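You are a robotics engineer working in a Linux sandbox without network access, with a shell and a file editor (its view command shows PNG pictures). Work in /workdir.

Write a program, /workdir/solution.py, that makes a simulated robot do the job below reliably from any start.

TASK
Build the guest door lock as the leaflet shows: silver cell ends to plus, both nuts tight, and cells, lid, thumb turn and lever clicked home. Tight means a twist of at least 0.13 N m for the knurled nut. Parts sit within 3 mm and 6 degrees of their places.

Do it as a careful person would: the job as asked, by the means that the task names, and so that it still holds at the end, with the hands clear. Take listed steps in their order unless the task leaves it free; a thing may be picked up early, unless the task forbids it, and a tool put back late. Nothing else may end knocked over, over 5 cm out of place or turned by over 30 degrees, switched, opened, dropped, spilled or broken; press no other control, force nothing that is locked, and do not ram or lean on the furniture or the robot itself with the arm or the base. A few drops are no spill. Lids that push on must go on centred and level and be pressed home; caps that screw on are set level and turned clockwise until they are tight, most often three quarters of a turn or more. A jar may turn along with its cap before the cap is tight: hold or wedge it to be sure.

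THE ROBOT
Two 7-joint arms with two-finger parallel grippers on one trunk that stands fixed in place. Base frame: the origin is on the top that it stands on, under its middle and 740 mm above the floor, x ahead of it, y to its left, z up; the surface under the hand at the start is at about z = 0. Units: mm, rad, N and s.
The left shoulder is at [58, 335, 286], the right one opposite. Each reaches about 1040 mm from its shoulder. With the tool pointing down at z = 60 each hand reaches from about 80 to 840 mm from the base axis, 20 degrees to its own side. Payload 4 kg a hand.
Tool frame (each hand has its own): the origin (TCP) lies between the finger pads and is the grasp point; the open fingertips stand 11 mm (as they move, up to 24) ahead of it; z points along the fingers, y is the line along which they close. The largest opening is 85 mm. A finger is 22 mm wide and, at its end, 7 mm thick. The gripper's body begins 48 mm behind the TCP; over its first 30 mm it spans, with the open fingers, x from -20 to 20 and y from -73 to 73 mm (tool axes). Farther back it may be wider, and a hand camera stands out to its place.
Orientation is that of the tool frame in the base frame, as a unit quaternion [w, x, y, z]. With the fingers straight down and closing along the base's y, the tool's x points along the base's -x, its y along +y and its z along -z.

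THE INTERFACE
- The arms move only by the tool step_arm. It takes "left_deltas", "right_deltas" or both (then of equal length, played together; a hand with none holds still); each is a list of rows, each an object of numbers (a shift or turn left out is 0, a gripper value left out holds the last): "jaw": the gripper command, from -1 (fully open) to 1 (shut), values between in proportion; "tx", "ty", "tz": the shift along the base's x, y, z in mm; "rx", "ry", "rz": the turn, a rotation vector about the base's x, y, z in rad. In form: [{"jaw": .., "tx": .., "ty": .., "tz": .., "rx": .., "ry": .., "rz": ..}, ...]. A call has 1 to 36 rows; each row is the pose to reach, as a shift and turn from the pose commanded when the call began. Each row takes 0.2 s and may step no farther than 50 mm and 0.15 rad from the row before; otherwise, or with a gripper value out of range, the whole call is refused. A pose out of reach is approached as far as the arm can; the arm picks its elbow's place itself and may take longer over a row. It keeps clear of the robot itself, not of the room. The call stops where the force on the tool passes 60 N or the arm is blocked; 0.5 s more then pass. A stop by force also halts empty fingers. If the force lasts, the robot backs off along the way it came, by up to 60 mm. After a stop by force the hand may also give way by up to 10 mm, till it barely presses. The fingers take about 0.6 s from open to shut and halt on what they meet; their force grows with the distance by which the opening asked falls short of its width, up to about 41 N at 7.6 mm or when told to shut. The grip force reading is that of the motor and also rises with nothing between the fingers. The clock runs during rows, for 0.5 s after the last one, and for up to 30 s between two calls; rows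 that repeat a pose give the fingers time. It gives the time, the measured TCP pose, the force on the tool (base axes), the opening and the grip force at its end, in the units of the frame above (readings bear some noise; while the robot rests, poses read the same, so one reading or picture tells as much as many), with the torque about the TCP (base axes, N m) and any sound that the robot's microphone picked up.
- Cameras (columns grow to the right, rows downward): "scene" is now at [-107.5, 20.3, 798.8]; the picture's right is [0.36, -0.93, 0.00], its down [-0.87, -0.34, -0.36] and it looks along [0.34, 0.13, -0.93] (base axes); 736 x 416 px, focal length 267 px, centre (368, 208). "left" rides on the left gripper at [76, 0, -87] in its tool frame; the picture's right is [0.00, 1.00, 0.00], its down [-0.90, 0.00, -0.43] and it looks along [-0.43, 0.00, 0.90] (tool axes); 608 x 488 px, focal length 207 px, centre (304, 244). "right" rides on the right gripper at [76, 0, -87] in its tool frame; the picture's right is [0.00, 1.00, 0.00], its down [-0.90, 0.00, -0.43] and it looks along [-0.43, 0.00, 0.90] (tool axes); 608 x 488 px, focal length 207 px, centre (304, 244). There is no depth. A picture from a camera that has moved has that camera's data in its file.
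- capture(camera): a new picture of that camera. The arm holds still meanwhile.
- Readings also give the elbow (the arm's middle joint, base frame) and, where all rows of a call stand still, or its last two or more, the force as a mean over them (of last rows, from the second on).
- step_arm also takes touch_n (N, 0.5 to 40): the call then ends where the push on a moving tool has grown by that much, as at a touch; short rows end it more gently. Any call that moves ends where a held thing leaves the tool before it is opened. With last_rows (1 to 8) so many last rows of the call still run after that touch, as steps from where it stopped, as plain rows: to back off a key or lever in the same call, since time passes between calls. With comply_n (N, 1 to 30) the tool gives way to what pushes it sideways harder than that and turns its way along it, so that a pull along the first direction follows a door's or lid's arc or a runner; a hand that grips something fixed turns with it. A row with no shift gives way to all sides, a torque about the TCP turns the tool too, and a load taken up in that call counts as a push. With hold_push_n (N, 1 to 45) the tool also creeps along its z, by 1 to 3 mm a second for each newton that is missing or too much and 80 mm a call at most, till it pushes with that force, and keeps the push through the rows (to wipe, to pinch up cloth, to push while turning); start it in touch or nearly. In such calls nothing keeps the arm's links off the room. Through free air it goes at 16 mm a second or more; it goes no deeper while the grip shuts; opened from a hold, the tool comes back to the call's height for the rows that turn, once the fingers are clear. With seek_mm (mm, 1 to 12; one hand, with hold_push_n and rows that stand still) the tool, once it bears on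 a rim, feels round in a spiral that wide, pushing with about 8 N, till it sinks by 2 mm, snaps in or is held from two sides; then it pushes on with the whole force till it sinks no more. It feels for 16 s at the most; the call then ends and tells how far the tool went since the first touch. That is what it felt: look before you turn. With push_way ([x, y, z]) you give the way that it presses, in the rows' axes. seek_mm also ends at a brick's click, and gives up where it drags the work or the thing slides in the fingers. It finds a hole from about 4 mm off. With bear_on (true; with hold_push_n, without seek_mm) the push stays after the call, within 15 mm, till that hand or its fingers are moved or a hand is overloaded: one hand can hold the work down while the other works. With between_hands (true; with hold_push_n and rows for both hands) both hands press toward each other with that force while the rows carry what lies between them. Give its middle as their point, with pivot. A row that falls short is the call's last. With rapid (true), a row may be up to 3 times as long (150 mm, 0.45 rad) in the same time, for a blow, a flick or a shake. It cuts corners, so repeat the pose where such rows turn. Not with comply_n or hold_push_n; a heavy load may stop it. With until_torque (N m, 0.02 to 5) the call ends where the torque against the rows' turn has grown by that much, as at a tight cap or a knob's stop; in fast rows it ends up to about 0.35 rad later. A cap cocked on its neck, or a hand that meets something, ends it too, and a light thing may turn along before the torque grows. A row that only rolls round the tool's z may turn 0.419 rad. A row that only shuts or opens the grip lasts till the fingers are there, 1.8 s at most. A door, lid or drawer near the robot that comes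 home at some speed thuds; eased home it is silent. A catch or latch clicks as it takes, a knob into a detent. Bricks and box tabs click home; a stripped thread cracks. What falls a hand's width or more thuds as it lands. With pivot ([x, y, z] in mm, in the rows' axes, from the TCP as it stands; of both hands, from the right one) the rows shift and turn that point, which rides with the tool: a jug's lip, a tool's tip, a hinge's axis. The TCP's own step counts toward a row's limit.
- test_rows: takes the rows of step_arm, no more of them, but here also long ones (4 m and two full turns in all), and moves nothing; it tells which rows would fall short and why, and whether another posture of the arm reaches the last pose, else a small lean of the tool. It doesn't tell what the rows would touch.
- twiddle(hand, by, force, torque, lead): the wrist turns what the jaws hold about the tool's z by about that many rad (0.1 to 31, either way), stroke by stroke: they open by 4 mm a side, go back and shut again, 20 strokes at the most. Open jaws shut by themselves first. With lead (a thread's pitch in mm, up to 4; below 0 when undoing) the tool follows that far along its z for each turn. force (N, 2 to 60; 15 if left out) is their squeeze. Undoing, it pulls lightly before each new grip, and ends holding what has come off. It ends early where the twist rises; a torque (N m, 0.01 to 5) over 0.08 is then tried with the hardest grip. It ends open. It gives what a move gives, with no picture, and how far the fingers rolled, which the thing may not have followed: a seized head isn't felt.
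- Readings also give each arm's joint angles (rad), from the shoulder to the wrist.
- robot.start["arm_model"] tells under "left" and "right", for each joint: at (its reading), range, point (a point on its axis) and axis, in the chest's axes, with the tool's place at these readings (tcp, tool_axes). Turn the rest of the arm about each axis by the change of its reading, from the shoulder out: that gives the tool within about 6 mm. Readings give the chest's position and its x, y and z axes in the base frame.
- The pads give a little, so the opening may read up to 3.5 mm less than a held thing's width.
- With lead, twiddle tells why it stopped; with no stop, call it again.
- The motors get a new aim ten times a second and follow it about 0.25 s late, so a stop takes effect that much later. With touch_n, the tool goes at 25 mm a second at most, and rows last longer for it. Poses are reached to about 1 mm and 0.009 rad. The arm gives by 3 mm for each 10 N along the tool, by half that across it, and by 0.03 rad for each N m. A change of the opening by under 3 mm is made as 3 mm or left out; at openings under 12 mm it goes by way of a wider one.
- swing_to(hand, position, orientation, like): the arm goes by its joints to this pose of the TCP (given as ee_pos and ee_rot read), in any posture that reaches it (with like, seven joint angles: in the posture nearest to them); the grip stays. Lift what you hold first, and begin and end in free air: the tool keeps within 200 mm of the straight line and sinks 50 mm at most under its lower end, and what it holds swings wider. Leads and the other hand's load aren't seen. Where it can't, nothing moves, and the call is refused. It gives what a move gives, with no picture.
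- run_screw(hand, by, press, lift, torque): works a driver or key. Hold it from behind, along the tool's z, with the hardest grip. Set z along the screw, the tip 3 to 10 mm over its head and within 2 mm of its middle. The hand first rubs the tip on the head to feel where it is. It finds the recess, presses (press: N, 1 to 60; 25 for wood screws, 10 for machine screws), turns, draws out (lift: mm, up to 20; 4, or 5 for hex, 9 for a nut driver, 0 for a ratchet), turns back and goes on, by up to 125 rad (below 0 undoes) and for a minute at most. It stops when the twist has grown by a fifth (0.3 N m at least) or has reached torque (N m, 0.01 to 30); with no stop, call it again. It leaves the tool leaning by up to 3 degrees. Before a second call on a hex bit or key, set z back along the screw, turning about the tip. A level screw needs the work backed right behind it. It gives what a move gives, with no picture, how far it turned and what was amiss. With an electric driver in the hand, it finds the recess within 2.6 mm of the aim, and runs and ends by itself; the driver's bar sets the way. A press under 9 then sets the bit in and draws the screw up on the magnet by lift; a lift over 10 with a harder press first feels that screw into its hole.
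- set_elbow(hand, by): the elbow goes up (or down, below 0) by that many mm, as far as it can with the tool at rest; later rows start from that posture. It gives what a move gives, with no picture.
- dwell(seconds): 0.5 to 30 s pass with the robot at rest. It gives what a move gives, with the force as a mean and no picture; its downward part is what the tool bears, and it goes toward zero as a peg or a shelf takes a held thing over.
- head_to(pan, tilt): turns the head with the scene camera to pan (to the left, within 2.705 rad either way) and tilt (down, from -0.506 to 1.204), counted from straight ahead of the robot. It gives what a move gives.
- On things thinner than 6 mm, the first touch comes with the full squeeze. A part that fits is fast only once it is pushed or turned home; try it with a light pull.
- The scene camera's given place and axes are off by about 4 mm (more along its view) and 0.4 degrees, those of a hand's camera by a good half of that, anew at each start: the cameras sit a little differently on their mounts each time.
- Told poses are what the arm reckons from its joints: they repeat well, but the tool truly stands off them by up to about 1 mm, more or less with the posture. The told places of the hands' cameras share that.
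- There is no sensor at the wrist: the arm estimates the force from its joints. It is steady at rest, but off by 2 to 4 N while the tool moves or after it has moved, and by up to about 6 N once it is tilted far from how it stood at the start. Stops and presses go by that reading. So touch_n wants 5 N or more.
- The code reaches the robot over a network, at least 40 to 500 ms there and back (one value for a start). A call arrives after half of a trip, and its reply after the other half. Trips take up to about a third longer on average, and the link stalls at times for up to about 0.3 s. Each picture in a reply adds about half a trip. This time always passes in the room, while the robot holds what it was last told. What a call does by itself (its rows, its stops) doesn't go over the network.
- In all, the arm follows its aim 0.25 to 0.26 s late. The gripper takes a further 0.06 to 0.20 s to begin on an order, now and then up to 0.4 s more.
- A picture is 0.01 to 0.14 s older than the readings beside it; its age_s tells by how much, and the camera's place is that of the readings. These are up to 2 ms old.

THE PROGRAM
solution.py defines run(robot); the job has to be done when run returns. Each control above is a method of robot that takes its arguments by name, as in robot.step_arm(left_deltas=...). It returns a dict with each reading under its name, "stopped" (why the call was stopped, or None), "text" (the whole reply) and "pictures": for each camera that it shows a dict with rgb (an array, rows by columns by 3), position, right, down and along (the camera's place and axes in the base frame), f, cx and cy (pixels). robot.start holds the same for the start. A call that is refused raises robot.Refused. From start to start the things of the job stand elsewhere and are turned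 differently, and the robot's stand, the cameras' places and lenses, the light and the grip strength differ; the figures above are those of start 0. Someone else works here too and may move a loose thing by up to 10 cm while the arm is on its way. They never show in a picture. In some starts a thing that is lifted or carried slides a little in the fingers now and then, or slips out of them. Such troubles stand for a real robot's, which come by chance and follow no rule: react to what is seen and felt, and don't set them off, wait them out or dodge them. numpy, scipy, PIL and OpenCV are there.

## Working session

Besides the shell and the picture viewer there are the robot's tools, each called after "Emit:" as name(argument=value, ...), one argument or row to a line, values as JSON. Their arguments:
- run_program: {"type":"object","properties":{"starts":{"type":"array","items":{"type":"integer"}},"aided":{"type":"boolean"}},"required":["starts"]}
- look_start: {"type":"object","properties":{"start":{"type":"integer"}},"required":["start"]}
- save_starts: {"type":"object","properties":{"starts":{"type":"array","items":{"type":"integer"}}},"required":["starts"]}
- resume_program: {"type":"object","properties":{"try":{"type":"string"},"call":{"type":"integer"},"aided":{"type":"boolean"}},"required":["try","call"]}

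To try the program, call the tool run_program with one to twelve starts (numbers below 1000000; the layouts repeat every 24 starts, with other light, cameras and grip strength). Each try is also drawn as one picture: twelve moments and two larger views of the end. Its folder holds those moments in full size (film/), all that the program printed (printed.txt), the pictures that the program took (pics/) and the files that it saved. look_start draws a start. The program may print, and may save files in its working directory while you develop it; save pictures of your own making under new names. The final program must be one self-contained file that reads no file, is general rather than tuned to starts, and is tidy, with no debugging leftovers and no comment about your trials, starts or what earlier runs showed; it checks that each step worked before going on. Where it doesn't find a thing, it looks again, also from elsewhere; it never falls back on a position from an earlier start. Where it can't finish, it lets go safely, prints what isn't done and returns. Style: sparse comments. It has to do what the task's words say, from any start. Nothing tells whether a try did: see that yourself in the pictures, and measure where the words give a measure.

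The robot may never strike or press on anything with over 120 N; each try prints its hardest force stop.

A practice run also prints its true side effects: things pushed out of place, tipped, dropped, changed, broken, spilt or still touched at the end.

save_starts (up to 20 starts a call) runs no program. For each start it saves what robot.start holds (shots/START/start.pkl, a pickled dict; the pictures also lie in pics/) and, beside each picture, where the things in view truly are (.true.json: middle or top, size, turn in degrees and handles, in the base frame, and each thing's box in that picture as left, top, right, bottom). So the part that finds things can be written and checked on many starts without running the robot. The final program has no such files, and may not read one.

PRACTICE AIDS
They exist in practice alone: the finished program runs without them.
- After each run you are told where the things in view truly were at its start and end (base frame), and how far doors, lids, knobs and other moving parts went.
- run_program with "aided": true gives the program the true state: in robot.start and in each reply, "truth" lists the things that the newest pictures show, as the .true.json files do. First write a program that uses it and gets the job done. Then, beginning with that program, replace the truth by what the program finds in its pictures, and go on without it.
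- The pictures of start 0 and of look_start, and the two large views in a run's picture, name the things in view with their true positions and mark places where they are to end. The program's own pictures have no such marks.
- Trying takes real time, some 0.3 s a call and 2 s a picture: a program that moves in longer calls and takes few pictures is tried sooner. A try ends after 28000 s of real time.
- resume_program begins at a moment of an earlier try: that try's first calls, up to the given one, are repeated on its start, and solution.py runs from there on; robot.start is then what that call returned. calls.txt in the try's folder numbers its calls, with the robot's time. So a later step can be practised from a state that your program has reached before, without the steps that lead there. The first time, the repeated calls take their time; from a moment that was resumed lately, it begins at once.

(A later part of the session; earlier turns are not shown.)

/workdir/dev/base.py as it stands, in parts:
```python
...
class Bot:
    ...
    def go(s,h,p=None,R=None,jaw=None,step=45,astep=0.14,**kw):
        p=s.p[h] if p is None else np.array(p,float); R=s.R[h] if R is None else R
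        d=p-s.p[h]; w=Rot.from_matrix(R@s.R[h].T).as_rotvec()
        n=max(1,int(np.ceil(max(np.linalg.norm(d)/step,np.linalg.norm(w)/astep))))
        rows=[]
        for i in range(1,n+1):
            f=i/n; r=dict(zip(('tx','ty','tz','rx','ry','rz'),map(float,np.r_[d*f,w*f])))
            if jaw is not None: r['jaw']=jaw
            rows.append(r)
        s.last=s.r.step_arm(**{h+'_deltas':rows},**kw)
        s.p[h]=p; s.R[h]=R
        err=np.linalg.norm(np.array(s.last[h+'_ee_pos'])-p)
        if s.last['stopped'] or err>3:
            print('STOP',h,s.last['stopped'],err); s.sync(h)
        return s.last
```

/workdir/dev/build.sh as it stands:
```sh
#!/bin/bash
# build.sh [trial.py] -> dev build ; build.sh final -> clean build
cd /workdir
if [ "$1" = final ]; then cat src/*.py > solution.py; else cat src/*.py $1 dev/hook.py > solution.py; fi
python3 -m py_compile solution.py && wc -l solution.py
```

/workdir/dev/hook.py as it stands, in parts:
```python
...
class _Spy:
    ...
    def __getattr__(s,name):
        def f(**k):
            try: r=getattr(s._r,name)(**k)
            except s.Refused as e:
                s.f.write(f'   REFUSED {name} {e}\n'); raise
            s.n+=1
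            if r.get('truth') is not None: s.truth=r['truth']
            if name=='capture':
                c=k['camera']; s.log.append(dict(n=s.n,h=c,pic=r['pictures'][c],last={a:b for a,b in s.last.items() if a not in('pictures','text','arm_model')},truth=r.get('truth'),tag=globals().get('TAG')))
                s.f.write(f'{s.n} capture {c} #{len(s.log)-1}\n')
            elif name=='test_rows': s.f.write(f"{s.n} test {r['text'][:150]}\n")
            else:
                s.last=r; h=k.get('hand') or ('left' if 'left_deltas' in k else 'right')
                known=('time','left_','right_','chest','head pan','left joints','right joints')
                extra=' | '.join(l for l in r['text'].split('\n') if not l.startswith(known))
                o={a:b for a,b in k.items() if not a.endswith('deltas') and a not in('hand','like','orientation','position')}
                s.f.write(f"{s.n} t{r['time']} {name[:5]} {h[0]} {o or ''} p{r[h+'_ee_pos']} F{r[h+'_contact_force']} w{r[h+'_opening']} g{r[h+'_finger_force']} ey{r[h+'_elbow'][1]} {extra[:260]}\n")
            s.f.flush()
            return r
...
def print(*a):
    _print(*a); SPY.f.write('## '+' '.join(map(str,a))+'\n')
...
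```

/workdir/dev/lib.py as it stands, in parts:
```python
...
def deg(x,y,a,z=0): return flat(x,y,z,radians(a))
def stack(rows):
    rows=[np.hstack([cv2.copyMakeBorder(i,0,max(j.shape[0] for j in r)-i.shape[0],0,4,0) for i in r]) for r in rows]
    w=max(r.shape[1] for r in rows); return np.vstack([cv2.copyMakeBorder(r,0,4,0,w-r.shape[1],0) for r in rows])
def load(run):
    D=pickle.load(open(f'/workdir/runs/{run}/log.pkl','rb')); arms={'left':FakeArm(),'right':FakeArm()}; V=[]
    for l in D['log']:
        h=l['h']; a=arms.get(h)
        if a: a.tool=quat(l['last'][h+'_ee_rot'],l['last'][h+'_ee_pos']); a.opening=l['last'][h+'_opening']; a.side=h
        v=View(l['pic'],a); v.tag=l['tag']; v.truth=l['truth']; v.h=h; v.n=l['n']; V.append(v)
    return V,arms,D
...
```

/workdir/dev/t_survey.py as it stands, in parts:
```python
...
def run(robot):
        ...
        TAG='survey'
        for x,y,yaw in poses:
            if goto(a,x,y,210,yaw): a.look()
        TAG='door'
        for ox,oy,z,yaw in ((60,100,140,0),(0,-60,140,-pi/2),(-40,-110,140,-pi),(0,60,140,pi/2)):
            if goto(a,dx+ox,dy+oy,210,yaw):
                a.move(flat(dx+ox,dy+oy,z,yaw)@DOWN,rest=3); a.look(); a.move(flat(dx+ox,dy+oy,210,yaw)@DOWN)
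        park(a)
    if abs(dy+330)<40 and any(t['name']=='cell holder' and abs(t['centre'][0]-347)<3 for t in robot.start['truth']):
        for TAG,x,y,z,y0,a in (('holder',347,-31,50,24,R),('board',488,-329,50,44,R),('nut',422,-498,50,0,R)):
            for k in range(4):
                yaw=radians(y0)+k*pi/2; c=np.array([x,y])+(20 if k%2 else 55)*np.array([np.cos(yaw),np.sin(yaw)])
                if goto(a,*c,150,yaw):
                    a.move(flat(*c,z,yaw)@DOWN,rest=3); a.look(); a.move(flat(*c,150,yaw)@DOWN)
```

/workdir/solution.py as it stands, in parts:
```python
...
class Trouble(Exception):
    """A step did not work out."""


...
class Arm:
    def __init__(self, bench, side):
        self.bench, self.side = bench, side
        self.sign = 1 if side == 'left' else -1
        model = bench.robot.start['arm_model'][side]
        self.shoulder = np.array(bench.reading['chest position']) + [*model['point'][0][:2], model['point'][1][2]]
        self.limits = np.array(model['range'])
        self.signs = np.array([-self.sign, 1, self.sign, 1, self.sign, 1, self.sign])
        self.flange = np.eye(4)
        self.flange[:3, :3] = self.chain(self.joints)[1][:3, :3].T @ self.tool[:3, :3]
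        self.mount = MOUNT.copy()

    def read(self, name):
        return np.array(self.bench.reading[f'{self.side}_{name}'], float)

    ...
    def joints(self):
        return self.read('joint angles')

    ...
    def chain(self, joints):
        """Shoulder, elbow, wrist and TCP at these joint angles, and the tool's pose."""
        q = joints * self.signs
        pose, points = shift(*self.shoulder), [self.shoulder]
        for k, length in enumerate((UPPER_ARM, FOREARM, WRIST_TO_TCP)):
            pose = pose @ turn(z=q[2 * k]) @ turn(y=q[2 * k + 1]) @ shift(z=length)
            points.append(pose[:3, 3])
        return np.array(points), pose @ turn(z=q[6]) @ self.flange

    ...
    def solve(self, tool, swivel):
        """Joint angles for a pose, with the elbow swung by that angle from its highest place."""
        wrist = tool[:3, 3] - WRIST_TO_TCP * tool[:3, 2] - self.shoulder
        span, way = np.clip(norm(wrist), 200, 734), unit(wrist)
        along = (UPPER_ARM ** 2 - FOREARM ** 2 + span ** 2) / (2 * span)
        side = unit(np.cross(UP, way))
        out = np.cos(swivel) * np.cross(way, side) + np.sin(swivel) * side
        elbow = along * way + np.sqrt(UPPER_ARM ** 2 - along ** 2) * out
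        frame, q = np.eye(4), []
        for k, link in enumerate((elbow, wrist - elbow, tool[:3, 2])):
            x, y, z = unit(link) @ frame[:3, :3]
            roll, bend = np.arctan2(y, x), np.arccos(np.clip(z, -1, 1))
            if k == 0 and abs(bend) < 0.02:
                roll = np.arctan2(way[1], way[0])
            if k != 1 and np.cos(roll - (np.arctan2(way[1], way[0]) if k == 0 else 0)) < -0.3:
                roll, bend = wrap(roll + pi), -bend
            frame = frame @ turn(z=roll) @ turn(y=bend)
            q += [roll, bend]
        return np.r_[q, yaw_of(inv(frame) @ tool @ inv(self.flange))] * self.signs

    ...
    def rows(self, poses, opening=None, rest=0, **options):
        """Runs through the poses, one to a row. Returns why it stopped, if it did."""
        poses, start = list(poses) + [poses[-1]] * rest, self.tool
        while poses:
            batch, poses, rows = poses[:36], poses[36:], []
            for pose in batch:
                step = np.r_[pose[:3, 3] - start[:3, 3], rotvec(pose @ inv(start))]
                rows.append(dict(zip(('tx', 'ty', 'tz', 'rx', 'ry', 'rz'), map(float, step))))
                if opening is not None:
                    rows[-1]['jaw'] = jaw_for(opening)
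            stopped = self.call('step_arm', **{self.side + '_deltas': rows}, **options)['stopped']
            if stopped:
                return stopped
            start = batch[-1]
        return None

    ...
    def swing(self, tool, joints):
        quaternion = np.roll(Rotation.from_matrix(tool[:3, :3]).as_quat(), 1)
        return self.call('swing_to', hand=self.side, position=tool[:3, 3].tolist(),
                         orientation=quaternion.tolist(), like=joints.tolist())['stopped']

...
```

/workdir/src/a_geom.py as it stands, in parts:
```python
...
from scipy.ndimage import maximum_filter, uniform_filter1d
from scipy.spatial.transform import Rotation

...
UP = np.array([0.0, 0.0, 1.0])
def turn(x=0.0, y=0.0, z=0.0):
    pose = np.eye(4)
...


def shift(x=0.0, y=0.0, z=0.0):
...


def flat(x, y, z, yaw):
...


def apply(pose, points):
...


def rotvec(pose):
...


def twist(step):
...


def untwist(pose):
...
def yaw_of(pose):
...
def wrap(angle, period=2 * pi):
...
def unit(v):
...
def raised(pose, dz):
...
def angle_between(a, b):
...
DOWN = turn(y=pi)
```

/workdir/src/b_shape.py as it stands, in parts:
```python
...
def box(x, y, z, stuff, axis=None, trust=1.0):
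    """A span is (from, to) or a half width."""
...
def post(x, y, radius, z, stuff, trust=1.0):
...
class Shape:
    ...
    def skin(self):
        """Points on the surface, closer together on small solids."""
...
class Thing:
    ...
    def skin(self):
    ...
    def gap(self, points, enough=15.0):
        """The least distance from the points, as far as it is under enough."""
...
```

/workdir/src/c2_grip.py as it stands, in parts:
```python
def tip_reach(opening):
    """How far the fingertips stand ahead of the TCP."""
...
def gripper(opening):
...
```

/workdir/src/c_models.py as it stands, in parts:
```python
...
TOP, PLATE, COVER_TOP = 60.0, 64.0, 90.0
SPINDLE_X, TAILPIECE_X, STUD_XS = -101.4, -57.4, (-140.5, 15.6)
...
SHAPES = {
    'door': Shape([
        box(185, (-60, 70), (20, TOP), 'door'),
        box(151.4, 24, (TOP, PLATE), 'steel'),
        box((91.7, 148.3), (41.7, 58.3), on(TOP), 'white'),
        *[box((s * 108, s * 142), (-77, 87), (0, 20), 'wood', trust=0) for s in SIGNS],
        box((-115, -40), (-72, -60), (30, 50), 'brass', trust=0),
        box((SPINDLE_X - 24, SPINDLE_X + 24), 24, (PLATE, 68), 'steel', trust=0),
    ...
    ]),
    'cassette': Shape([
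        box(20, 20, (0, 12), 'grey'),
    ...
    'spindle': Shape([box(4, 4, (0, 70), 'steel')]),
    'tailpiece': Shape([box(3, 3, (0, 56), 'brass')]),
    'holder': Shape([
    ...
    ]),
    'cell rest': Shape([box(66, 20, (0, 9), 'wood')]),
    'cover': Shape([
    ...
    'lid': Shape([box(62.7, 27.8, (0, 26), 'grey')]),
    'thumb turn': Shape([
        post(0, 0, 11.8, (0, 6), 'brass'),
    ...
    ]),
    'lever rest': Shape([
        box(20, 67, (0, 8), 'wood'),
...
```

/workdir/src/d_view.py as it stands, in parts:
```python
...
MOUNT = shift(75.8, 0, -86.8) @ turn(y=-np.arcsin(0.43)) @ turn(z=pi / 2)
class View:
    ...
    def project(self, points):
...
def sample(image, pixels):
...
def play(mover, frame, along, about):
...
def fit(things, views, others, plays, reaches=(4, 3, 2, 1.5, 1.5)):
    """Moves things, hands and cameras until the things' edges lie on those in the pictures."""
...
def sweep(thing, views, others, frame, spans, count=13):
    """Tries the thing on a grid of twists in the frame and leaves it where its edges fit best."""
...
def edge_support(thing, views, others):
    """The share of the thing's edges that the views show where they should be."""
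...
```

View /tmp/m.png

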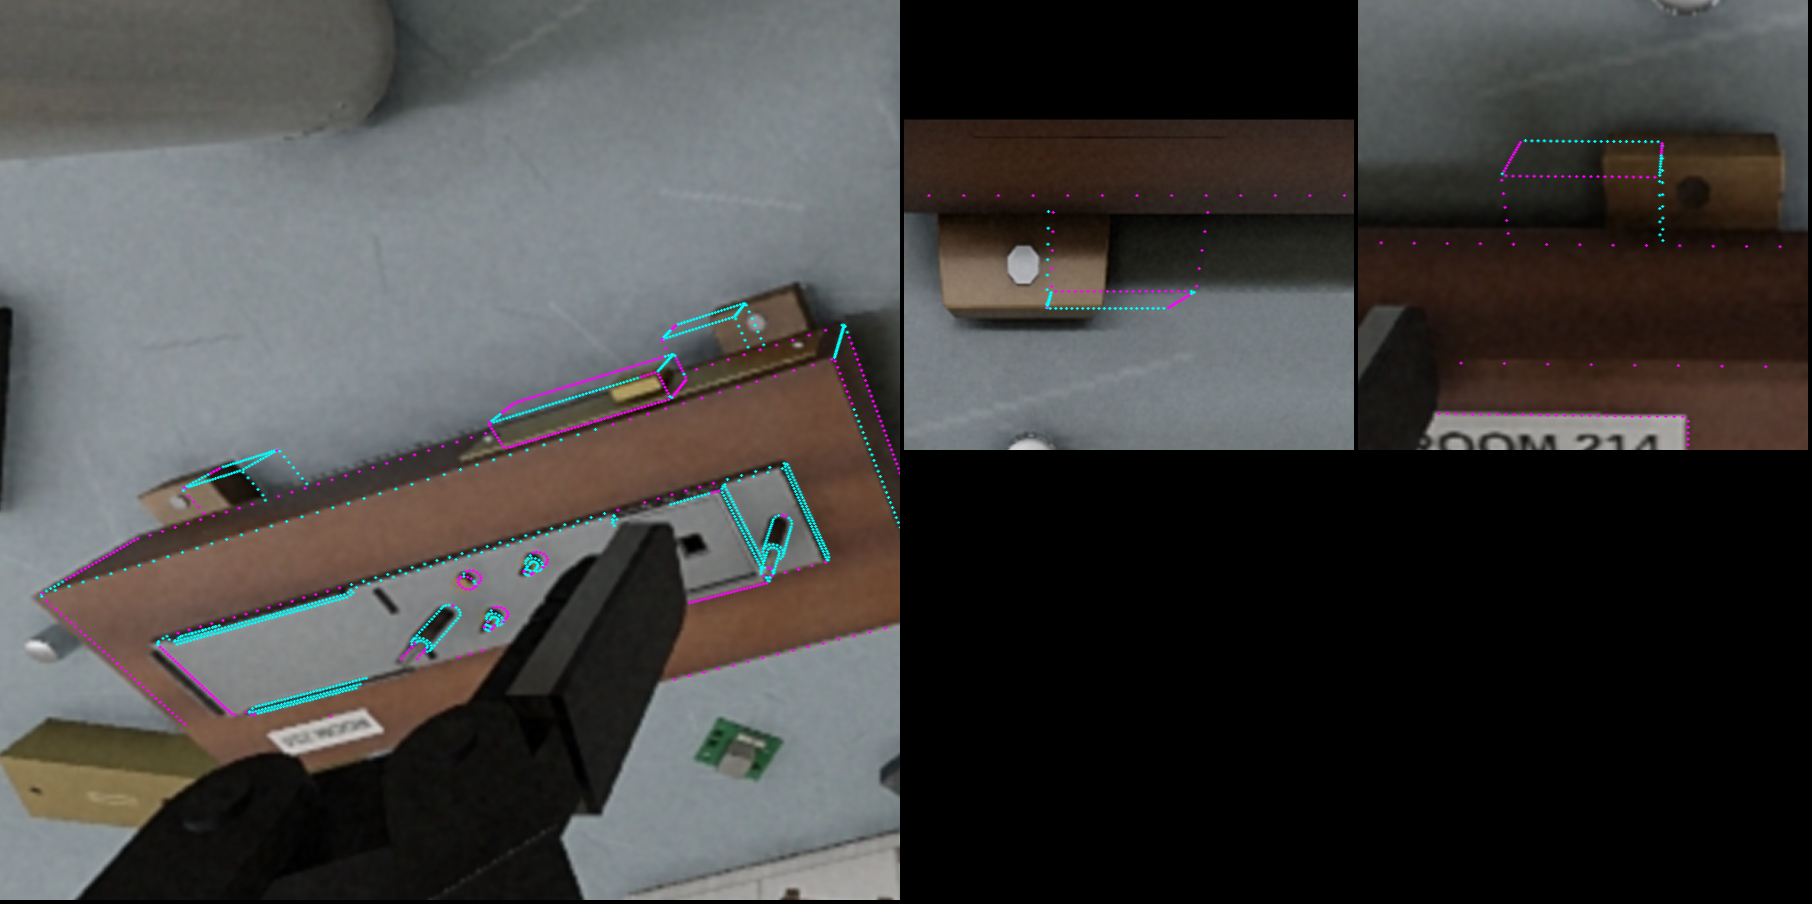

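```bash
cd /workdir; python3 - <<'EOF'
s=open('src/c_models.py').read()
s=s.replace("box(185, (-60, 70), (20, TOP), 'door')","box(185, (-60, 70), (16, TOP), 'door')")
s=s.replace("box((s * 108, s * 142), (-77, 87), (0, 20), 'wood', trust=0)","box((s * 132, s * 168), (-80, 90), (0, 16), 'wood', trust=0)")
s=s.replace("box((-115, -40), (-72, -60), (30, 50), 'brass', trust=0)","box((-113, -89), (-68, -60), (30, 46), 'brass', trust=0)")
open('src/c_models.py','w').write(s)
EOF
cat > src/g_arm.py <<'EOF'

# ---------------------------------------------------------------- arms

UPPER_ARM, FOREARM, WRIST_TO_TCP = 421.0, 314.5, 309.5
TRAVEL_Z = 210.0
SWIVELS = sorted(np.linspace(-1.2, 1.2, 13), key=abs)
MAST = np.linspace((0, 0, 0), (-110, 0, 830), 22)


class Trouble(Exception):
    """A step did not work out."""


def between(a, b, part):
    step = np.r_[b[:3, 3] - a[:3, 3], rotvec(b @ inv(a))] * part
    pose = turn(*step[3:]) @ a
    pose[:3, 3] = a[:3, 3] + step[:3]
    return pose


def aloft(tool):
    return raised(tool, max(0.0, TRAVEL_Z - tool[2, 3]))


def lean(tool):
    return np.arccos(np.clip(-tool[2, 2], -1, 1))


def along_links(points):
    return np.vstack([np.linspace(a, b, 10) for a, b in zip(points, points[1:])])


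class Arm:
    def __init__(self, bench, side):
        self.bench, self.side = bench, side
        self.sign = 1 if side == 'left' else -1
        model = bench.robot.start['arm_model'][side]
        self.shoulder = np.array(bench.reading['chest position']) + [*model['point'][0][:2], model['point'][1][2]]
        self.limits = np.array(model['range'])
        self.signs = np.array([-self.sign, 1, self.sign, 1, self.sign, 1, self.sign])
        self.flange = np.eye(4)
        self.flange[:3, :3] = self.chain(self.joints)[1][:3, :3].T @ self.tool[:3, :3]
        self.camera = SimpleNamespace(pose=MOUNT)
        self.parked = False
        self.load = self.hold = None
        self.heard = ''

    def read(self, name):
        return np.array(self.bench.reading[f'{self.side}_{name}'], float)

    @property
    def tool(self):
        pose = shift(*self.read('ee_pos'))
        pose[:3, :3] = Rotation.from_quat(np.roll(self.read('ee_rot'), -1)).as_matrix()
        return pose

    @property
    def joints(self):
        return self.read('joint angles')

    @property
    def opening(self):
        return float(self.read('opening'))

    def chain(self, joints):
        """Shoulder, elbow, wrist and TCP at these joint angles, and the tool's pose."""
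        q = joints * self.signs
        pose, points = shift(*self.shoulder), [self.shoulder]
        for k, length in enumerate((UPPER_ARM, FOREARM, WRIST_TO_TCP)):
            pose = pose @ turn(z=q[2 * k]) @ turn(y=q[2 * k + 1]) @ shift(z=length)
            points.append(pose[:3, 3])
        return np.array(points), pose @ turn(z=q[6]) @ self.flange

    def span(self, tool):
        return norm(tool[:3, 3] - WRIST_TO_TCP * tool[:3, 2] - self.shoulder)

    def solve(self, tool, swivel):
        """Joint angles for a pose, with the elbow swung by that angle from its highest place."""
        wrist = tool[:3, 3] - WRIST_TO_TCP * tool[:3, 2] - self.shoulder
        span, way = np.clip(norm(wrist), 200, 734), unit(wrist)
        along = (UPPER_ARM ** 2 - FOREARM ** 2 + span ** 2) / (2 * span)
        side = unit(np.cross(UP, way))
        out = np.cos(swivel) * np.cross(way, side) + np.sin(swivel) * side
        elbow = along * way + np.sqrt(UPPER_ARM ** 2 - along ** 2) * out
        frame, q = np.eye(4), []
        for k, link in enumerate((elbow, wrist - elbow, tool[:3, 2])):
            x, y, z = unit(link) @ frame[:3, :3]
            roll, bend = np.arctan2(y, x), np.arccos(np.clip(z, -1, 1))
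            if k == 0 and abs(bend) < 0.02:
                roll = np.arctan2(way[1], way[0])
            if k != 1 and np.cos(roll - (np.arctan2(way[1], way[0]) if k == 0 else 0)) < -0.3:
                roll, bend = wrap(roll + pi), -bend
            frame = frame @ turn(z=roll) @ turn(y=bend)
            q += [roll, bend]
        return np.r_[q, yaw_of(inv(frame) @ tool @ inv(self.flange))] * self.signs

    def allows(self, joints):
        """Within the joints' ranges, clear of the mast, and the elbow no farther out than shoulder or wrist."""
        slack = np.minimum(joints - self.limits[:, 0], self.limits[:, 1] - joints)
        if (slack < [0.2, 0.1, 0.2, 0.02, 0.2, 0.08, 0.25]).any():
            return False
        points = self.chain(joints)[0]
        shoulder, elbow, wrist, _ = self.sign * points[:, 1]
        return elbow < max(shoulder, wrist) + 2 and cdist(along_links(points)[:-3], MAST).min() > 100

    def posture(self, *tools):
        """Joint angles for the first pose, with a swivel that suits all of them, and how awkward that is."""
        spans = [self.span(tool) for tool in tools]
        slack = min(min(spans) - 250, 724 - max(spans))
        if slack > 0:
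            for swivel in SWIVELS:
                if all(self.allows(self.solve(tool, swivel)) for tool in tools):
                    joints = self.solve(tools[0], swivel)
                    return joints, max(0, 1 - slack / 40) + swivel ** 2 + max(0, abs(joints[6]) - 2.2)
        return None, np.inf

    def call(self, name, **args):
        reply = self.bench.reading = getattr(self.bench.robot, name)(**args)
        self.heard += reply['text']
        self.parked = False
        if self.load:
            self.load.pose = self.tool @ self.hold
        return reply['stopped']

    def rows(self, poses, opening=None, **options):
        """Runs through the poses, one to a row. Returns why it stopped, if it did."""
        start, stopped = self.tool, None
        while poses and not stopped:
            batch, poses, rows = poses[:36], poses[36:], []
            for pose in batch:
                step = np.r_[pose[:3, 3] - start[:3, 3], rotvec(pose @ inv(start))]
                rows.append(dict(zip(('tx', 'ty', 'tz', 'rx', 'ry', 'rz'), map(float, step))))
                if opening is not None:
                    rows[-1]['jaw'] = float(np.clip(1 - opening / 42.5, -1, 1))
            stopped = self.call('step_arm', **{self.side + '_deltas': rows}, **options)
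            start = batch[-1]
        return stopped

    def move(self, *goals, step=40.0, rest=0, opening=None, **options):
        poses, start = [], self.tool
        for goal in goals:
            length = max(norm(goal[:3, 3] - start[:3, 3]) / step, angle_between(goal, start) / 0.13)
            count = max(1, int(np.ceil(length)))
            poses += [between(start, goal, (k + 1) / count) for k in range(count)]
            start = goal
        return self.rows(poses + [start] * rest, opening, **options)

    def set_jaws(self, opening):
        return self.rows([self.tool] * 3, opening)

    def push(self, force, seconds, way=-UP, **options):
        return self.rows([self.tool] * int(seconds / 0.2), hold_push_n=force, push_way=list(way), **options)

    def swing(self, tool, joints):
        quaternion = np.roll(Rotation.from_matrix(tool[:3, :3]).as_quat(), 1)
        return self.call('swing_to', hand=self.side, position=tool[:3, 3].tolist(),
                         orientation=quaternion.tolist(), like=joints.tolist())

    def rise(self):
        if self.tool[2, 3] < TRAVEL_Z - 5:
            return self.move(aloft(self.tool))
        return None

    def park(self):
        """Goes up high over its own base, where the other arm passes under it."""
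        if not self.parked:
            self.rise()
            joints = np.array([-0.2 * self.sign, 0.08, 0, 0.85, 0, 1.55, 0]) * self.signs
            joints[6] = np.clip(self.joints[6], -1.6, 1.6)
            if self.swing(self.chain(joints)[1], joints):
                raise Trouble(f'the {self.side} arm was stopped on its way up')
            self.parked = True

    def look(self):
        return View(self.bench.robot.capture(camera=self.side)['pictures'][self.side], self)
EOF
sed -i 's/^from scipy.spatial.transform import Rotation/from scipy.spatial.distance import cdist\nfrom scipy.spatial.transform import Rotation/' src/a_geom.py
cat > src/h_plan.py <<'EOF'

# ---------------------------------------------------------------- grips

# A way to hold a part: the tool's pose in the part's frame.
Grip = namedtuple('Grip', 'tool width cost')
# A grip at one place, for one arm. The part's pose there is the like-looking one that the grip is meant for.
Way = namedtuple('Way', 'cost arm grip part tool opening')


def pinch(x, y, z, width, depth, cost=0.0, frame=np.eye(4)):
    """Grips that close along the frame's y on a point, with the fingertips about depth past it."""
    return [Grip(shift(x, y, z) @ frame @ turn(y=pitch) @ DOWN @ turn(z=flip)
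                 @ shift(slide, 0, depth - less - tip_reach(width)), width, cost + 0.6 * less + 0.15 * abs(slide))
            for pitch in radians(range(-180, 180, 15)) for flip in (0, pi)
            for less in (0, min(depth / 2, 3)) for slide in (0, -5, 5)]


ACROSS = turn(z=pi / 2)
GRIPS = {
    'cassette': pinch(0, 0, 9, 40, 3.4),
    'board': pinch(0, 0, 8.5, 17.8, 4, frame=ACROSS) + pinch(0, 0, 9.5, 19.6, 3, 0.7),
    'spindle': pinch(0, 0, 62, 8, 8),
    'tailpiece': pinch(0, 0, 49, 6, 7),
    'holder': [g for x in (0, -18, 18, -35, 35) for g in pinch(2.5 + x, 0, 8.5, 44, 3.5, abs(x) / 15)],
    'cell': [g for x in (0, -10, 10) for g in pinch(x, 0, 7, 14, 3, abs(x) / 10)],
    'cover': [g for x in (0, -20, 20, -40, 40) for g in pinch(x, 0, 16, 56, 8, abs(x) / 15)],
    'nut': pinch(0, 0, 7, 18, 4.5),
    'lid': [g for x in (0, -20, 20, -40, 40) for g in pinch(x, 0, 17, 56, 8, abs(x) / 15)],
    'thumb turn': pinch(0, 0, 14, 12.2, 6),
    'lever': pinch(0, 0, 33, 25.6, 9, frame=ACROSS)
    + [g for y in (60, 75, 90) for g in pinch(0, y, 38.5, 12.5, 7, y / 60, turn(x=pi / 2))],
}
FOLDS = {'cassette': 4, 'spindle': 4, 'tailpiece': 4, 'nut': 12, 'thumb turn': 2, 'block': 2, 'cell rest': 2}


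def alike(kind):
    """The turns that leave a thing looking the same."""
    count = FOLDS.get(kind, 1)
    return [turn(z=2 * pi * k / count) for k in range(count)]


def tilt_cost(tool):
    return 7 * lean(tool) ** 2


class Station:
    """A pose at which a part is to be taken or left."""

    def __init__(self, bench, part, pose, spares, most_lean=0.9):
        self.bench, self.part, self.spares = bench, part, spares
        self.poses = [pose @ same for same in alike(part.kind)]
        self.most_lean = most_lean
        self.found, self.crowded = {}, {}

    def upright(self, grip):
        """The part's poses for which the tool points well down and closes about level."""
        return [(k, pose, tool) for k, pose in enumerate(self.poses) for tool in [pose @ grip.tool]
                if -tool[2, 2] > np.cos(self.most_lean) and abs(tool[2, 1]) < 0.25]

    def least(self, grip):
        return min((tilt_cost(tool) for *_, tool in self.upright(grip)), default=np.inf)

    def way(self, arm, grip):
        key = arm.side, id(grip)
        if key not in self.found:
            best = Way(np.inf, arm, grip, None, None, None)
            for k, pose, tool in self.upright(grip):
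                if self.bench.shunned(arm, tool):
                    continue
                cost = tilt_cost(tool) + arm.posture(aloft(tool), tool)[1]
                if cost < best.cost:
                    if (k, id(grip)) not in self.crowded:
                        openings = [min(85.0, grip.width + spare) for spare in self.spares]
                        self.crowded[k, id(grip)] = min((self.bench.crowding(tool, opening, self.part) + n, opening)
                                                        for n, opening in enumerate(openings))
                    crowding, opening = self.crowded[k, id(grip)]
                    if cost + crowding < best.cost:
                        best = Way(cost + crowding, arm, grip, pose, tool, opening)
            self.found[key] = best
        return self.found[key]


def best_ways(arms, kind, *stations, count=1, limit=np.inf):
    """The cheapest ways through all the stations with one grip, as (cost, ways)."""
    found = []
    bounds = [(grip.cost + sum(s.least(grip) for s in stations), grip) for grip in GRIPS[kind]]
    for bound, grip in sorted(bounds, key=lambda pair: pair[0]):
        if bound >= (found[count - 1][0] if len(found) >= count else limit):
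            break
        for arm in arms:
            cost, ways = grip.cost + 0.7 * arm.parked, []
            for station in stations:
                if cost < limit:
                    ways.append(station.way(arm, grip))
                    cost += ways[-1].cost
            if cost < limit:
                found = sorted(found + [(cost, ways)], key=lambda pair: pair[0])
    return found[:count]


def plan_handover(arms, kind, source, target):
    """Ways to take a part with one arm and leave it with the other, and its pose in the air between."""
    best = np.inf, None
    for giver, taker in (arms, arms[::-1]):
        takes, leaves = best_ways([giver], kind, source, count=30), best_ways([taker], kind, target, count=10)
        pairs = [(a + b, first, second) for a, (first,) in takes for b, (second,) in leaves]
        for cost, first, second in sorted(pairs, key=lambda pair: pair[0]):
            if cost >= best[0]:
                break
            hands = [Thing('hand', w.grip.tool, gripper(min(85.0, w.grip.width + 24))) for w in (first, second)]
            if hands[0].gap(hands[1].skin, 30) < 28:
                continue
            down = unit(first.grip.tool[:3, 2] + second.grip.tool[:3, 2])
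            level = turn(*Rotation.align_vectors([-UP], [down])[0].as_rotvec())
            for yaw in np.linspace(-pi, pi, 24, False):
                air = flat(400, 0, 250, yaw) @ level @ shift(*-(first.grip.tool + second.grip.tool)[:3, 3] / 2)
                postures = [w.arm.posture(air @ w.grip.tool) for w in (first, second)]
                total = cost + sum(p[1] for p in postures)
                if total < np.inf:
                    links = [along_links(w.arm.chain(p[0])[0])[:-4] for w, p in zip((first, second), postures)]
                    total += 2 + 2 * giver.sign * (air @ first.grip.tool)[1, 2]
                    if total < best[0] and cdist(*links).min() > 150:
                        best = total, (first, air, second)
    return best
EOF
cat > src/k_bench.py <<'EOF'

# ---------------------------------------------------------------- the bench

# Where a part goes in the door's frame, how far over that it may first touch, and the push that clicks it home.
Step = namedtuple('Step', 'kind seat entry click')
HOLDER_X = 90.3
STEPS = [
    Step('cassette', shift(SPINDLE_X, 0, PLATE), 4, 0),
    Step('board', shift(-20.4, 0, 68), 6, 0),
    Step('spindle', shift(SPINDLE_X, 0, 40), 38, 0),
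    Step('tailpiece', shift(TAILPIECE_X, 0, 44), 20, 0),
    Step('holder', shift(HOLDER_X, 0, PLATE), 4, 0),
    *[Step('cell', shift(HOLDER_X + 2.5 + x, y, PLATE + 2.4), 12, 30) for x in (-27.2, 27.2) for y in (11, -11)],
    Step('cover', shift(-63.1, 0, PLATE), 46, 0),
    *[Step('nut', shift(x, 0, COVER_TOP), 6, 0) for x in STUD_XS],
    Step('lid', shift(91.7, 0, PLATE), 18, 30),
    Step('thumb turn', shift(TAILPIECE_X, 0, COVER_TOP), 12, 30),
    Step('lever', shift(SPINDLE_X, 0, COVER_TOP), 22, 30),
]


def tips(tool, opening):
    return tool @ shift(z=tip_reach(opening))


class Bench:
    def __init__(self, robot):
        self.robot, self.reading = robot, robot.start
        self.arms = [Arm(self, side) for side in ('left', 'right')]
        self.body = Thing('body', np.eye(4), Shape(
            [post(*arm.shoulder[:2], 56, (0, 350), 'white') for arm in self.arms]
            + [post(0, 0, 56, (0, 120), 'grey'), box((-60, 60), 32, (0, 400), 'grey')]))
        self.door, self.fitted, self.loose = None, [], []
        self.bad_tools = []

    def things(self, *but):
        return [t for t in [self.door] + self.fitted + self.loose if t and t not in but]

    def other(self, arm):
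        return self.arms[arm is self.arms[0]]

    def shunned(self, arm, tool):
        return any(arm is a and norm(tool[:3, 3] - t[:3, 3]) < 12 and angle_between(tool, t) < 0.2
                   for a, t in self.bad_tools)

    def crowding(self, tool, opening, *but):
        """How near the hand comes to things at this pose, as a cost."""
        points = apply(tool, gripper(round(opening, 1)).skin)
        gaps = np.array([t.gap(points, 8) for t in self.things(*but) if norm(t.middle - tool[:3, 3]) < 400] + [8])
        body = self.body.gap(points, 30)
        if gaps.min() < 0.7 or points[:, 2].min() < 1 or body < 8:
            return np.inf
        return 2 * ((1 - gaps / 8) ** 2).sum() + 2 * (1 - body / 30) + self.clutter(points)

    def clutter(self, points):
        return 0.0

    def go_over(self, arm, tool):
        """Brings the hand to the travel height over a pose."""
        self.other(arm).park()
        joints = arm.posture(aloft(tool), tool)[0]
        if joints is None:
            raise Trouble('out of reach')
        stopped = arm.rise()
        if not stopped:
            near = np.abs(joints - arm.joints).max() < 0.25
            stopped = arm.move(aloft(tool)) if near else arm.swing(aloft(tool), joints)
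        if stopped:
            raise Trouble(stopped)

    def look_from(self, arm, tool):
        self.go_over(arm, tool)
        arm.move(tool, rest=2)
        return arm.look()

    def viewpoint(self, arms, x, y, z, yaws):
        """The easiest arm and tool pose for a picture of that spot."""
        best = np.inf, None, None
        for (rank, yaw), arm in itertools.product(enumerate(yaws), arms):
            tool = flat(x, y, z, yaw) @ DOWN @ shift(x=-40)
            cost = arm.posture(aloft(tool), tool)[1] + 0.5 * rank + norm(tool[:2, 3] - arm.shoulder[:2]) / 500
            if cost < best[0]:
                cost += 3 * self.crowding(tool, 85.0)
                best = min(best, (cost, arm, tool), key=lambda entry: entry[0])
        return best[1:]

    def calibrate(self, arm):
        """Finds the door and the camera's true place on the hand from pictures at four turns of the hand."""
        door, views = self.door, []
        joint7 = lambda pair: arm.posture(pair)[0][6]
        tools = []
        for yaw in yaw_of(door.pose) + np.arange(4) * pi / 2:
            for x in sorted(np.arange(-180, 181, 30), key=lambda x: abs(x + 30)):
                tool = self.viewpoint([arm], *apply(door.pose, (x, 0, 0))[:2], 150, (yaw, yaw + 0.5, yaw - 0.5))[1]
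                if tool is not None:
                    tools.append(tool)
                    break
        for tool in sorted(tools, key=joint7):
            views.append(self.look_from(arm, tool))
        sweep(door, views, [], door.pose, (14, 14, 0, 0, 0, 0.05), 17)
        fit([door] + [v.hand for v in views], views, [],
            [play(door, door.pose, (10, 10, 0), (0, 0, 0.05)), play(arm.camera, MOUNT, (2, 2, 3), 0.004)]
            + [play(v.hand, v.hand.pose, 0.4, 0.001) for v in views], (8, 6, 5, 4, 3, 2, 1.5, 1.5))
        print('door', arm.side, door.pose[:2, 3], np.degrees(yaw_of(door.pose)), edge_support(door, views, []),
              untwist(inv(MOUNT) @ arm.camera.pose) * [1, 1, 1, 1e3, 1e3, 1e3])
        return views

    def survey(self):
        for arm in self.arms:
            arm.park()
        self.find_door()
        spots = [self.viewpoint(self.arms, x, self.door.pose[1, 3] + y, TRAVEL_Z, yaws)
                 for x, yaws in ((440, (pi, 2.6, -2.6)), (180, (0, 0.6, -0.6, 1.2, -1.2, pi / 2, -pi / 2)))
                 for y in np.array([-400, 0, 400]) * np.sign(x - 300)]
        views = []
        for arm in self.arms[::-1]:
            views += self.calibrate(arm)
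            views += [self.look_from(arm, tool) for owner, tool in spots if owner is arm]
        self.detect(views)

    # ------------------------------------------------------------ taking and leaving

    def settle(self, part, view):
        """Fits a lying part to a close picture."""
        others, frame = self.things(part), shift(*part.middle)
        sweep(part, [view], others, frame, (6, 6, 0, 0, 0, min(0.2, 6 / part.shape.radius)))
        fit([part], [view], others, [play(part, frame, (5, 5, 0.2), (0.002, 0.002, 0.2))])
        return edge_support(part, [view], others)

    def take(self, part, way):
        arm, grip = way.arm, way.grip
        part.pose = way.part
        self.go_over(arm, way.tool)
        top = part.skin[:, 2].max()
        arm.move(raised(way.tool, max(top + 25, 55) - tips(way.tool, way.opening)[2, 3]), opening=way.opening, rest=2)
        before = part.pose
        support = self.settle(part, arm.look())
        print('take', part.kind, arm.side, 'support %.2f' % support, untwist(inv(before) @ part.pose))
        if support < 0.35:
            raise Trouble(f'the {part.kind} is not where it was')
        tool = part.pose @ grip.tool
        self.descend(arm, tool, top + 6 - tips(tool, way.opening)[2, 3])
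        self.grasp(arm, part, grip)
        arm.move(raised(arm.tool, 25), step=10)

    def descend(self, arm, tool, guard):
        arm.move(raised(tool, guard), step=20)
        stopped = arm.move(tool, step=4, touch_n=9)
        print('  at', untwist(inv(tool) @ arm.tool), stopped)
        if stopped and arm.tool[2, 3] - tool[2, 3] > 2:
            raise Trouble('the fingers met something')

    def grasp(self, arm, part, grip):
        arm.set_jaws(0)
        print('  width', arm.opening, grip.width)
        if not grip.width - 4.5 < arm.opening < grip.width + 2.5:
            raise Trouble(f'missed the {part.kind}')
        centred = inv(inv(part.pose) @ arm.tool)
        off = untwist(centred @ grip.tool) * [1, 0, 1, 0, 1, 0]
        arm.load, arm.hold = part, twist(off) @ inv(grip.tool)

    def sight(self, arm):
        """A picture over the door. The hand's pose in it is put right by the door."""
        view = arm.look()
        fixed = [self.door] + self.fitted
        state = fit([self.door], [view], self.things(self.door), [play(view.hand, view.hand.pose, 1.0, 0.002)])
        print('  hand off', state[0] * [1, 1, 1, 1e3, 1e3, 1e3])
        return view

    def check_hold(self, arm, view):
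        part, others = arm.load, self.things(arm.load)
        frame = tips(view.hand.pose, arm.opening) @ shift(z=-5)
        part.pose = view.hand.pose @ arm.hold
        spin = 0.2 if part.kind in ('nut', 'lever') else 0.01
        state = fit([part], [view], others, [play(part, frame, (1, 0.4, 1), (0.01, 0.03, spin))])
        support = edge_support(part, [view], others)
        print('  in hand', state[0] * [1, 1, 1, 57, 57, 57], 'support %.2f' % support)
        arm.hold = inv(view.hand.pose) @ part.pose

    def hand_over(self, part, first, air, second):
        giver, taker = first.arm, second.arm
        giver.rise()
        tool = air @ inv(giver.hold)
        giver.swing(tool, giver.posture(tool)[0])
        giver.move(tool, rest=2)
        self.check_hold(giver, giver.look())
        back = part.pose @ second.grip.tool @ shift(z=-70)
        taker.swing(back, taker.posture(back)[0])
        opening = second.grip.width + 20
        taker.move(part.pose @ second.grip.tool @ shift(z=-40), opening=opening, rest=2)
        view = taker.look()
        hand = Thing('hand', giver.tool, gripper(round(giver.opening, 1)))
        state = fit([part], [view], [hand], [play(part, shift(*part.middle), 2.0, 0.01)], (6, 4, 3, 2, 1.5, 1.5))
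        print('  seen by taker', state[0], edge_support(part, [view], [hand]))
        stopped = taker.move(part.pose @ second.grip.tool, step=5, touch_n=9)
        self.grasp(taker, part, second.grip)
        giver.load = None
        giver.set_jaws(first.grip.width + 20)
        giver.move(giver.tool @ shift(z=-90), step=25)
        giver.park()

    def fit_part(self, step):
        seat = self.door.pose @ step.seat
        part = self.choose(step.kind)
        source = Station(self, part, part.pose, (14, 7))
        target = Station(self, part, raised(seat, 6 * (step.kind == 'cell')), (5,), 0.1 if step.kind == 'nut' else 0.9)
        plans = best_ways(self.arms, step.kind, source, target)
        if plans:
            cost, (first, second) = plans[0]
            print('plan', step.kind, first.arm.side, '%.1f' % cost, 'lean %.2f' % lean(first.tool), first.opening, first.tool[:3, 3])
            self.take(part, first)
        else:
            cost, plan = plan_handover(self.arms, step.kind, source, target)
            if not plan:
                raise Trouble('no plan')
            first, air, second = plan
            print('handover', first.arm.side, cost, untwist(first.grip.tool), untwist(second.grip.tool))
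            self.take(part, first)
            self.hand_over(part, first, air, second)
        self.mark('held')
        self.insert(step, part, second, second.part @ inv(target.poses[0]) @ seat if False else
                    seat @ inv(target.poses[0]) @ second.part)

    def insert(self, step, part, way, seat):
        arm = way.arm
        self.go_over(arm, seat @ inv(arm.hold))
        arm.move(raised(seat, step.entry + 14) @ inv(arm.hold), step=30, rest=2)
        told = arm.tool
        view = self.sight(arm)
        self.check_hold(arm, view)
        tool = told @ inv(view.hand.pose) @ seat @ inv(arm.hold)
        arm.move(raised(tool, step.entry + 8), step=5)
        arm.move(raised(tool, step.entry + 3), step=5)
        print('  over', arm.tool[:3, 3] - tool[:3, 3])
        stopped = arm.move(raised(tool, -4), step=3, touch_n=6)
        print('  touch', arm.tool[:3, 3] - tool[:3, 3], arm.read('contact_force'))
        self.mark('touched')
        self.finish(step, part, way, seat, tool)

    def finish(self, step, part, way, seat, tool):
        arm = way.arm
        arm.push(12, 2)
        print('  push', arm.tool[:3, 3] - tool[:3, 3], arm.read('contact_force'))
        if step.kind == 'nut':
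            arm.call('twiddle', hand=arm.side, by=25, force=20, torque=0.18, lead=0.8)
            print('  twiddle', arm.tool[:3, 3] - tool[:3, 3], arm.read('contact_force'))
        elif step.click and step.kind != 'cell':
            arm.push(step.click, 2)
            print('  click', arm.tool[:3, 3] - tool[:3, 3], arm.read('contact_force'))
        arm.load = None
        arm.set_jaws(way.opening)
        if step.kind == 'cell':
            arm.move(raised(arm.tool, 18))
            down = tool @ shift(z=tip_reach(way.grip.width) - tip_reach(0))
            down = raised(down, 14 - apply(inv(seat), tips(seat @ way.grip.tool, way.grip.width)[:3, 3])[2])
            arm.move(raised(down, 9), opening=0, rest=2)
            arm.move(raised(down, -2), step=3, touch_n=6)
            print('  on cell', arm.tool[:3, 3] - down[:3, 3], arm.read('contact_force'))
            arm.push(step.click, 2)
            print('  click', arm.tool[:3, 3] - down[:3, 3], arm.read('contact_force'))
        arm.move(raised(arm.tool, 15), step=8)
        arm.move(raised(arm.tool, 25), opening=60, rest=2)
        part.pose = seat
        self.loose.remove(part)
        self.fitted.append(part)
        view = self.sight(arm)
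        others = self.things(part)
        fit([part], [view], others, [play(part, seat, (1.5, 1.5, 3), 0.03)], (6, 4, 3, 2, 1.5, 1.5))
        print('  seated', untwist(inv(self.door.pose @ step.seat) @ part.pose @ inv(inv(self.door.pose @ step.seat) @ seat)) * [1, 1, 1, 57, 57, 57],
              'support %.2f' % edge_support(part, [view], others))

    def mark(self, name):
        pass
EOF
cat > dev/aid.py <<'EOF'

import pickle as _p, os as _os
NAMES={'spring cassette':'cassette','lock circuit board':'board','square spindle':'spindle','brass tailpiece':'tailpiece','cell holder':'holder','lock cover':'cover','lock cell':'cell','knurled nut':'nut','battery lid':'lid','thumb turn':'thumb turn','door lever':'lever','lever rest':'lever rest','cell rest':'cell rest','spindle block':'block'}
LEAF=Shape([box(210,(-96+k*20,96),(0,(k+1)*40),'white',trust=0) for k in range(7)])
def from_truth(t,views=()):
    k=NAMES.get(t['name']); c=t['centre']; yaw=radians(t['yaw'])
    if t['name']=='leaflet': return Thing('leaflet',flat(c[0],c[1],0,yaw),LEAF)
    if k is None: return None
    if k!='lever': return Thing(k,flat(c[0],c[1],t['foot_top_z'][0],yaw))
    best=[]
    for s in(1,-1):
        for y in(1,-1):
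            th=Thing(k,flat(*c,yaw+y*pi/2)@turn(y=s*pi/2)@shift(0,-51,-23))
            vs=sorted(views,key=lambda v:norm(v.pose[:3,3]-th.middle))[:4]
            fit([th],vs,[],[play(th,shift(*th.middle),2,.05)]); best.append((edge_support(th,vs,[]),th))
    return max(best,key=lambda b:b[0])[1]
def _find_door(s):
    s.robot.head_to(pan=0,tilt=1.1); v=View(s.robot.capture(camera='scene')['pictures']['scene'])
    X,Y=np.meshgrid(np.arange(150,450,3.),np.arange(-650,350,3.),indexing='ij')
    im=sample(v.rgb,v.project(np.stack([X,Y,X*0+60],-1))[0]); w=np.median(im.reshape(-1,3),0); l=np.log((im+8)/(w+8))
    m=((l[...,0]-l[...,1]>.2)&(l[...,1]-l[...,2]<.4)).astype('f4')
    k=cv2.blur(m,(123,43)); i=np.unravel_index(k.argmax(),k.shape); s.door=Thing('door',flat(X[i]-5,Y[i],0,-pi/2))
    sweep(s.door,[v],[],s.door.pose,(25,25,0,0,0,0)); print('scene door',s.door.pose[:2,3])
    for t in SPY.truth:
        if t['name']=='leaflet': s.loose.append(from_truth(t))
def _detect(s,views):
    seen=[]
    for l in SPY.log[::-1]:
        for t in l['truth'] or []:
            if not any(u['name']==t['name'] and (t['name'] not in('lock cell','knurled nut') or norm(np.subtract(u['centre'],t['centre']))<10) for u in seen): seen.append(t)
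    s.loose=[th for th in (from_truth(t,views) for t in seen) if th]
    print('found',len(s.loose),sorted(t.kind[:4] for t in s.loose))
def _choose(s,kind): return [t for t in s.loose if t.kind==kind][0]
Bench.find_door,Bench.detect,Bench.choose=_find_door,_detect,_choose
EOF
cat > dev/state.py <<'EOF'

import pickle as _p
class _Pk(_p.Pickler):
    def persistent_id(s,o):
        if o is SPY: return 'robot'
        if isinstance(o,View): return 'view'
        if isinstance(o,type) and o.__name__ in('Bench','Arm','Thing','Shape','Solid','Table'): return 'c:'+o.__name__
        for k,v in SHAPES.items():
            if o is v: return 's:'+k
class _Un(_p.Unpickler):
    def persistent_load(s,k): return SPY if k=='robot' else None if k=='view' else globals()[k[2:]] if k[0]=='c' else SHAPES[k[2:]]
def dump_state(b,name):
    b.reading={k:v for k,v in b.reading.items() if k!='pictures'}
    for a in b.arms: a.heard=''
    with open(f'state_{name}.pkl','wb') as f: _Pk(f).dump(b)
    SPY.f.write(f'== state {name} at call {SPY.n}\n')
def load_state(run,name):
    b=_Un(open(f'/workdir/runs/{run}/state_{name}.pkl','rb')).load()
    if 'left_ee_pos' in SPY.start: b.reading=SPY.start
    return b
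EOF
cat > dev/t1.py <<'EOF'

def run(robot):
    global TAG
    b=Bench(robot); TAG='survey'; b.survey()
    for i,step in enumerate(STEPS[:5]):
        b.arms[0].move(b.arms[0].tool) if 0 else None
        dump_state(b,i); TAG=f'{i}{step.kind}'
        b.fit_part(step)
    dump_state(b,i+1)
EOF
sed -i 's|cat src/\*.py $1 dev/hook.py|cat src/*.py "$@" dev/hook.py|' dev/build.sh; dev/build.sh dev/aid.py dev/state.py dev/t1.py
cat > dev/offline.py <<'EOF'
from lib import *
exec(open('/workdir/dev/aid.py').read())
DOORS={0:(295,50),1:(295,-50),2:(295,-350),3:(295,-50),4:(245,0),5:(245,-200),6:(295,-250),7:(245,-100),8:(245,-300),9:(295,-150),10:(295,-350),11:(295,-250)}
def bench(s):
    st=pickle.load(open(f'/workdir/shots/{s}/start.pkl','rb')); b=Bench(SimpleNamespace(start=st)); b.door=Thing('door',deg(*DOORS[s],-90))
    seen=[]
    for f in glob.glob(f'/workdir/shots/{s}/pics/*.true.json'):
        tr=json.load(open(f)); tr=tr if isinstance(tr,list) else tr['things']
        for t in tr:
            if not any(u['name']==t['name'] and u['centre']==t['centre'] for u in seen): seen.append(t)
    vs=[View(st['pictures']['scene'])]
    b.loose=[th for th in (from_truth(t,vs) for t in seen) if th]
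    return b
EOF
cd dev; cat > /tmp/s.py <<'EOF'
from offline import *
import time
for s in range(12):
    b=bench(s); out=[]; t0=time.time()
    for step in STEPS:
        seat=b.door.pose@step.seat; c=[t for t in b.loose if t.kind==step.kind]
        if not c: out.append(step.kind[:4]+':?'); b.fitted.append(Thing(step.kind,seat)); continue
        part=c[0]
        source=Station(b,part,part.pose,(14,7)); target=Station(b,part,raised(seat,6*(step.kind=='cell')),(5,),0.1 if step.kind=='nut' else .9)
        p=best_ways(b.arms,step.kind,source,target)
        if p: out.append('%s:%s%.0f/%.0f'%(step.kind[:4],p[0][1][0].arm.side[0],p[0][0],np.degrees(lean(p[0][1][0].tool))))
        else:
            c,pl=plan_handover(b.arms,step.kind,source,target); out.append('%s:H%.0f'%(step.kind[:4],c)+('' if pl else '(%d%d)'%(len(best_ways(b.arms,step.kind,source)),len(best_ways(b.arms,step.kind,target)))))
        b.loose.remove(part); part.pose=seat; b.fitted.append(part)
    print(s,' '.join(out),'%.0fs'%(time.time()-t0),flush=True)
EOF
./p < /tmp/s.py
```

```text
1171 solution.py
0 cass:l1/0 boar:r1/0 spin:l0/0 tail:l0/0 hold:r5/15 cell:l1/0 cell:Hinf(10) cell:Hinf(11) cell:Hinf(10) cove:l0/0 nut:r1/0 nut:? lid:r1/0 thum:l0/0 leve:H3 8s
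1 cass:l1/0 boar:l1/0 spin:l0/0 tail:l0/0 hold:r1/0 cell:Hinf(01) cell:Hinf(00) cell:l1/0 cell:? cove:r0/0 nut:Hinf(11) nut:r1/0 lid:r0/0 thum:l0/0 leve:H2 10s
2 cass:r5/15 boar:r2/0 spin:l0/0 tail:r0/0 hold:r6/0 cell:r2/0 cell:Hinf(10) cell:r1/0 cell:Hinf(10) cove:r1/0 nut:r1/0 nut:r1/0 lid:r0/0 thum:r0/0 leve:H4 7s
3 cass:r2/0 boar:l1/0 spin:l0/0 tail:l0/0 hold:r3/0 cell:Hinf(11) cell:Hinf(10) cell:r1/0 cell:Hinf(10) cove:l0/0 nut:r1/0 nut:Hinf(11) lid:l1/0 thum:r0/0 leve:H2 11s
4 cass:l1/0 boar:r3/0 spin:l0/0 tail:l0/0 hold:r1/0 cell:l1/0 cell:Hinf(10) cell:l4/15 cell:? cove:l2/0 nut:r1/0 nut:Hinf(11) lid:l1/15 thum:r0/0 leve:H2 7s
5 cass:l1/0 boar:l2/0 spin:l0/0 tail:l0/0 hold:Hinf(11) cell:l2/0 cell:Hinf(10) cell:Hinf(11) cell:Hinf(10) cove:r0/0 nut:r1/0 nut:r2/0 lid:r4/15 thum:r0/0 leve:H2 12s
6 cass:l1/0 boar:r1/0 spin:l0/0 tail:l0/0 hold:r2/0 cell:Hinf(01) cell:Hinf(10) cell:r2/0 cell:Hinf(10) cove:Hinf(01) nut:r1/0 nut:r1/0 lid:r1/0 thum:? leve:H3 10s
7 cass:r1/0 boar:r1/0 spin:l0/0 tail:l0/0 hold:l1/0 cell:r2/0 cell:Hinf(10) cell:l2/0 cell:Hinf(10) cove:r3/15 nut:r1/0 nut:l1/0 lid:r1/0 thum:? leve:H7 8s
8 cass:l1/0 boar:l2/0 spin:l0/0 tail:l0/0 hold:r4/15 cell:Hinf(11) cell:Hinf(10) cell:r3/0 cell:Hinf(10) cove:Hinf(01) nut:Hinf(11) nut:Hinf(11) lid:r2/15 thum:r1/0 leve:H2 15s
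9 cass:l1/0 boar:r1/0 spin:l0/0 tail:l0/0 hold:r1/0 cell:r1/0 cell:Hinf(10) cell:l2/0 cell:Hinf(10) cove:r1/0 nut:? nut:? lid:l1/15 thum:r0/0 leve:H2 5s
10 cass:r1/0 boar:r2/0 spin:l0/0 tail:r0/0 hold:r1/0 cell:r2/0 cell:Hinf(10) cell:r1/0 cell:Hinf(10) cove:r1/0 nut:r1/0 nut:r1/0 lid:r1/0 thum:r0/0 leve:H2 6s
11 cass:l1/0 boar:r1/0 spin:l0/0 tail:l0/0 hold:l3/15 cell:r2/0 cell:Hinf(10) cell:r2/0 cell:Hinf(10) cove:r3/0 nut:r1/0 nut:r1/0 lid:r1/0 thum:r0/0 leve:H2 7s
```

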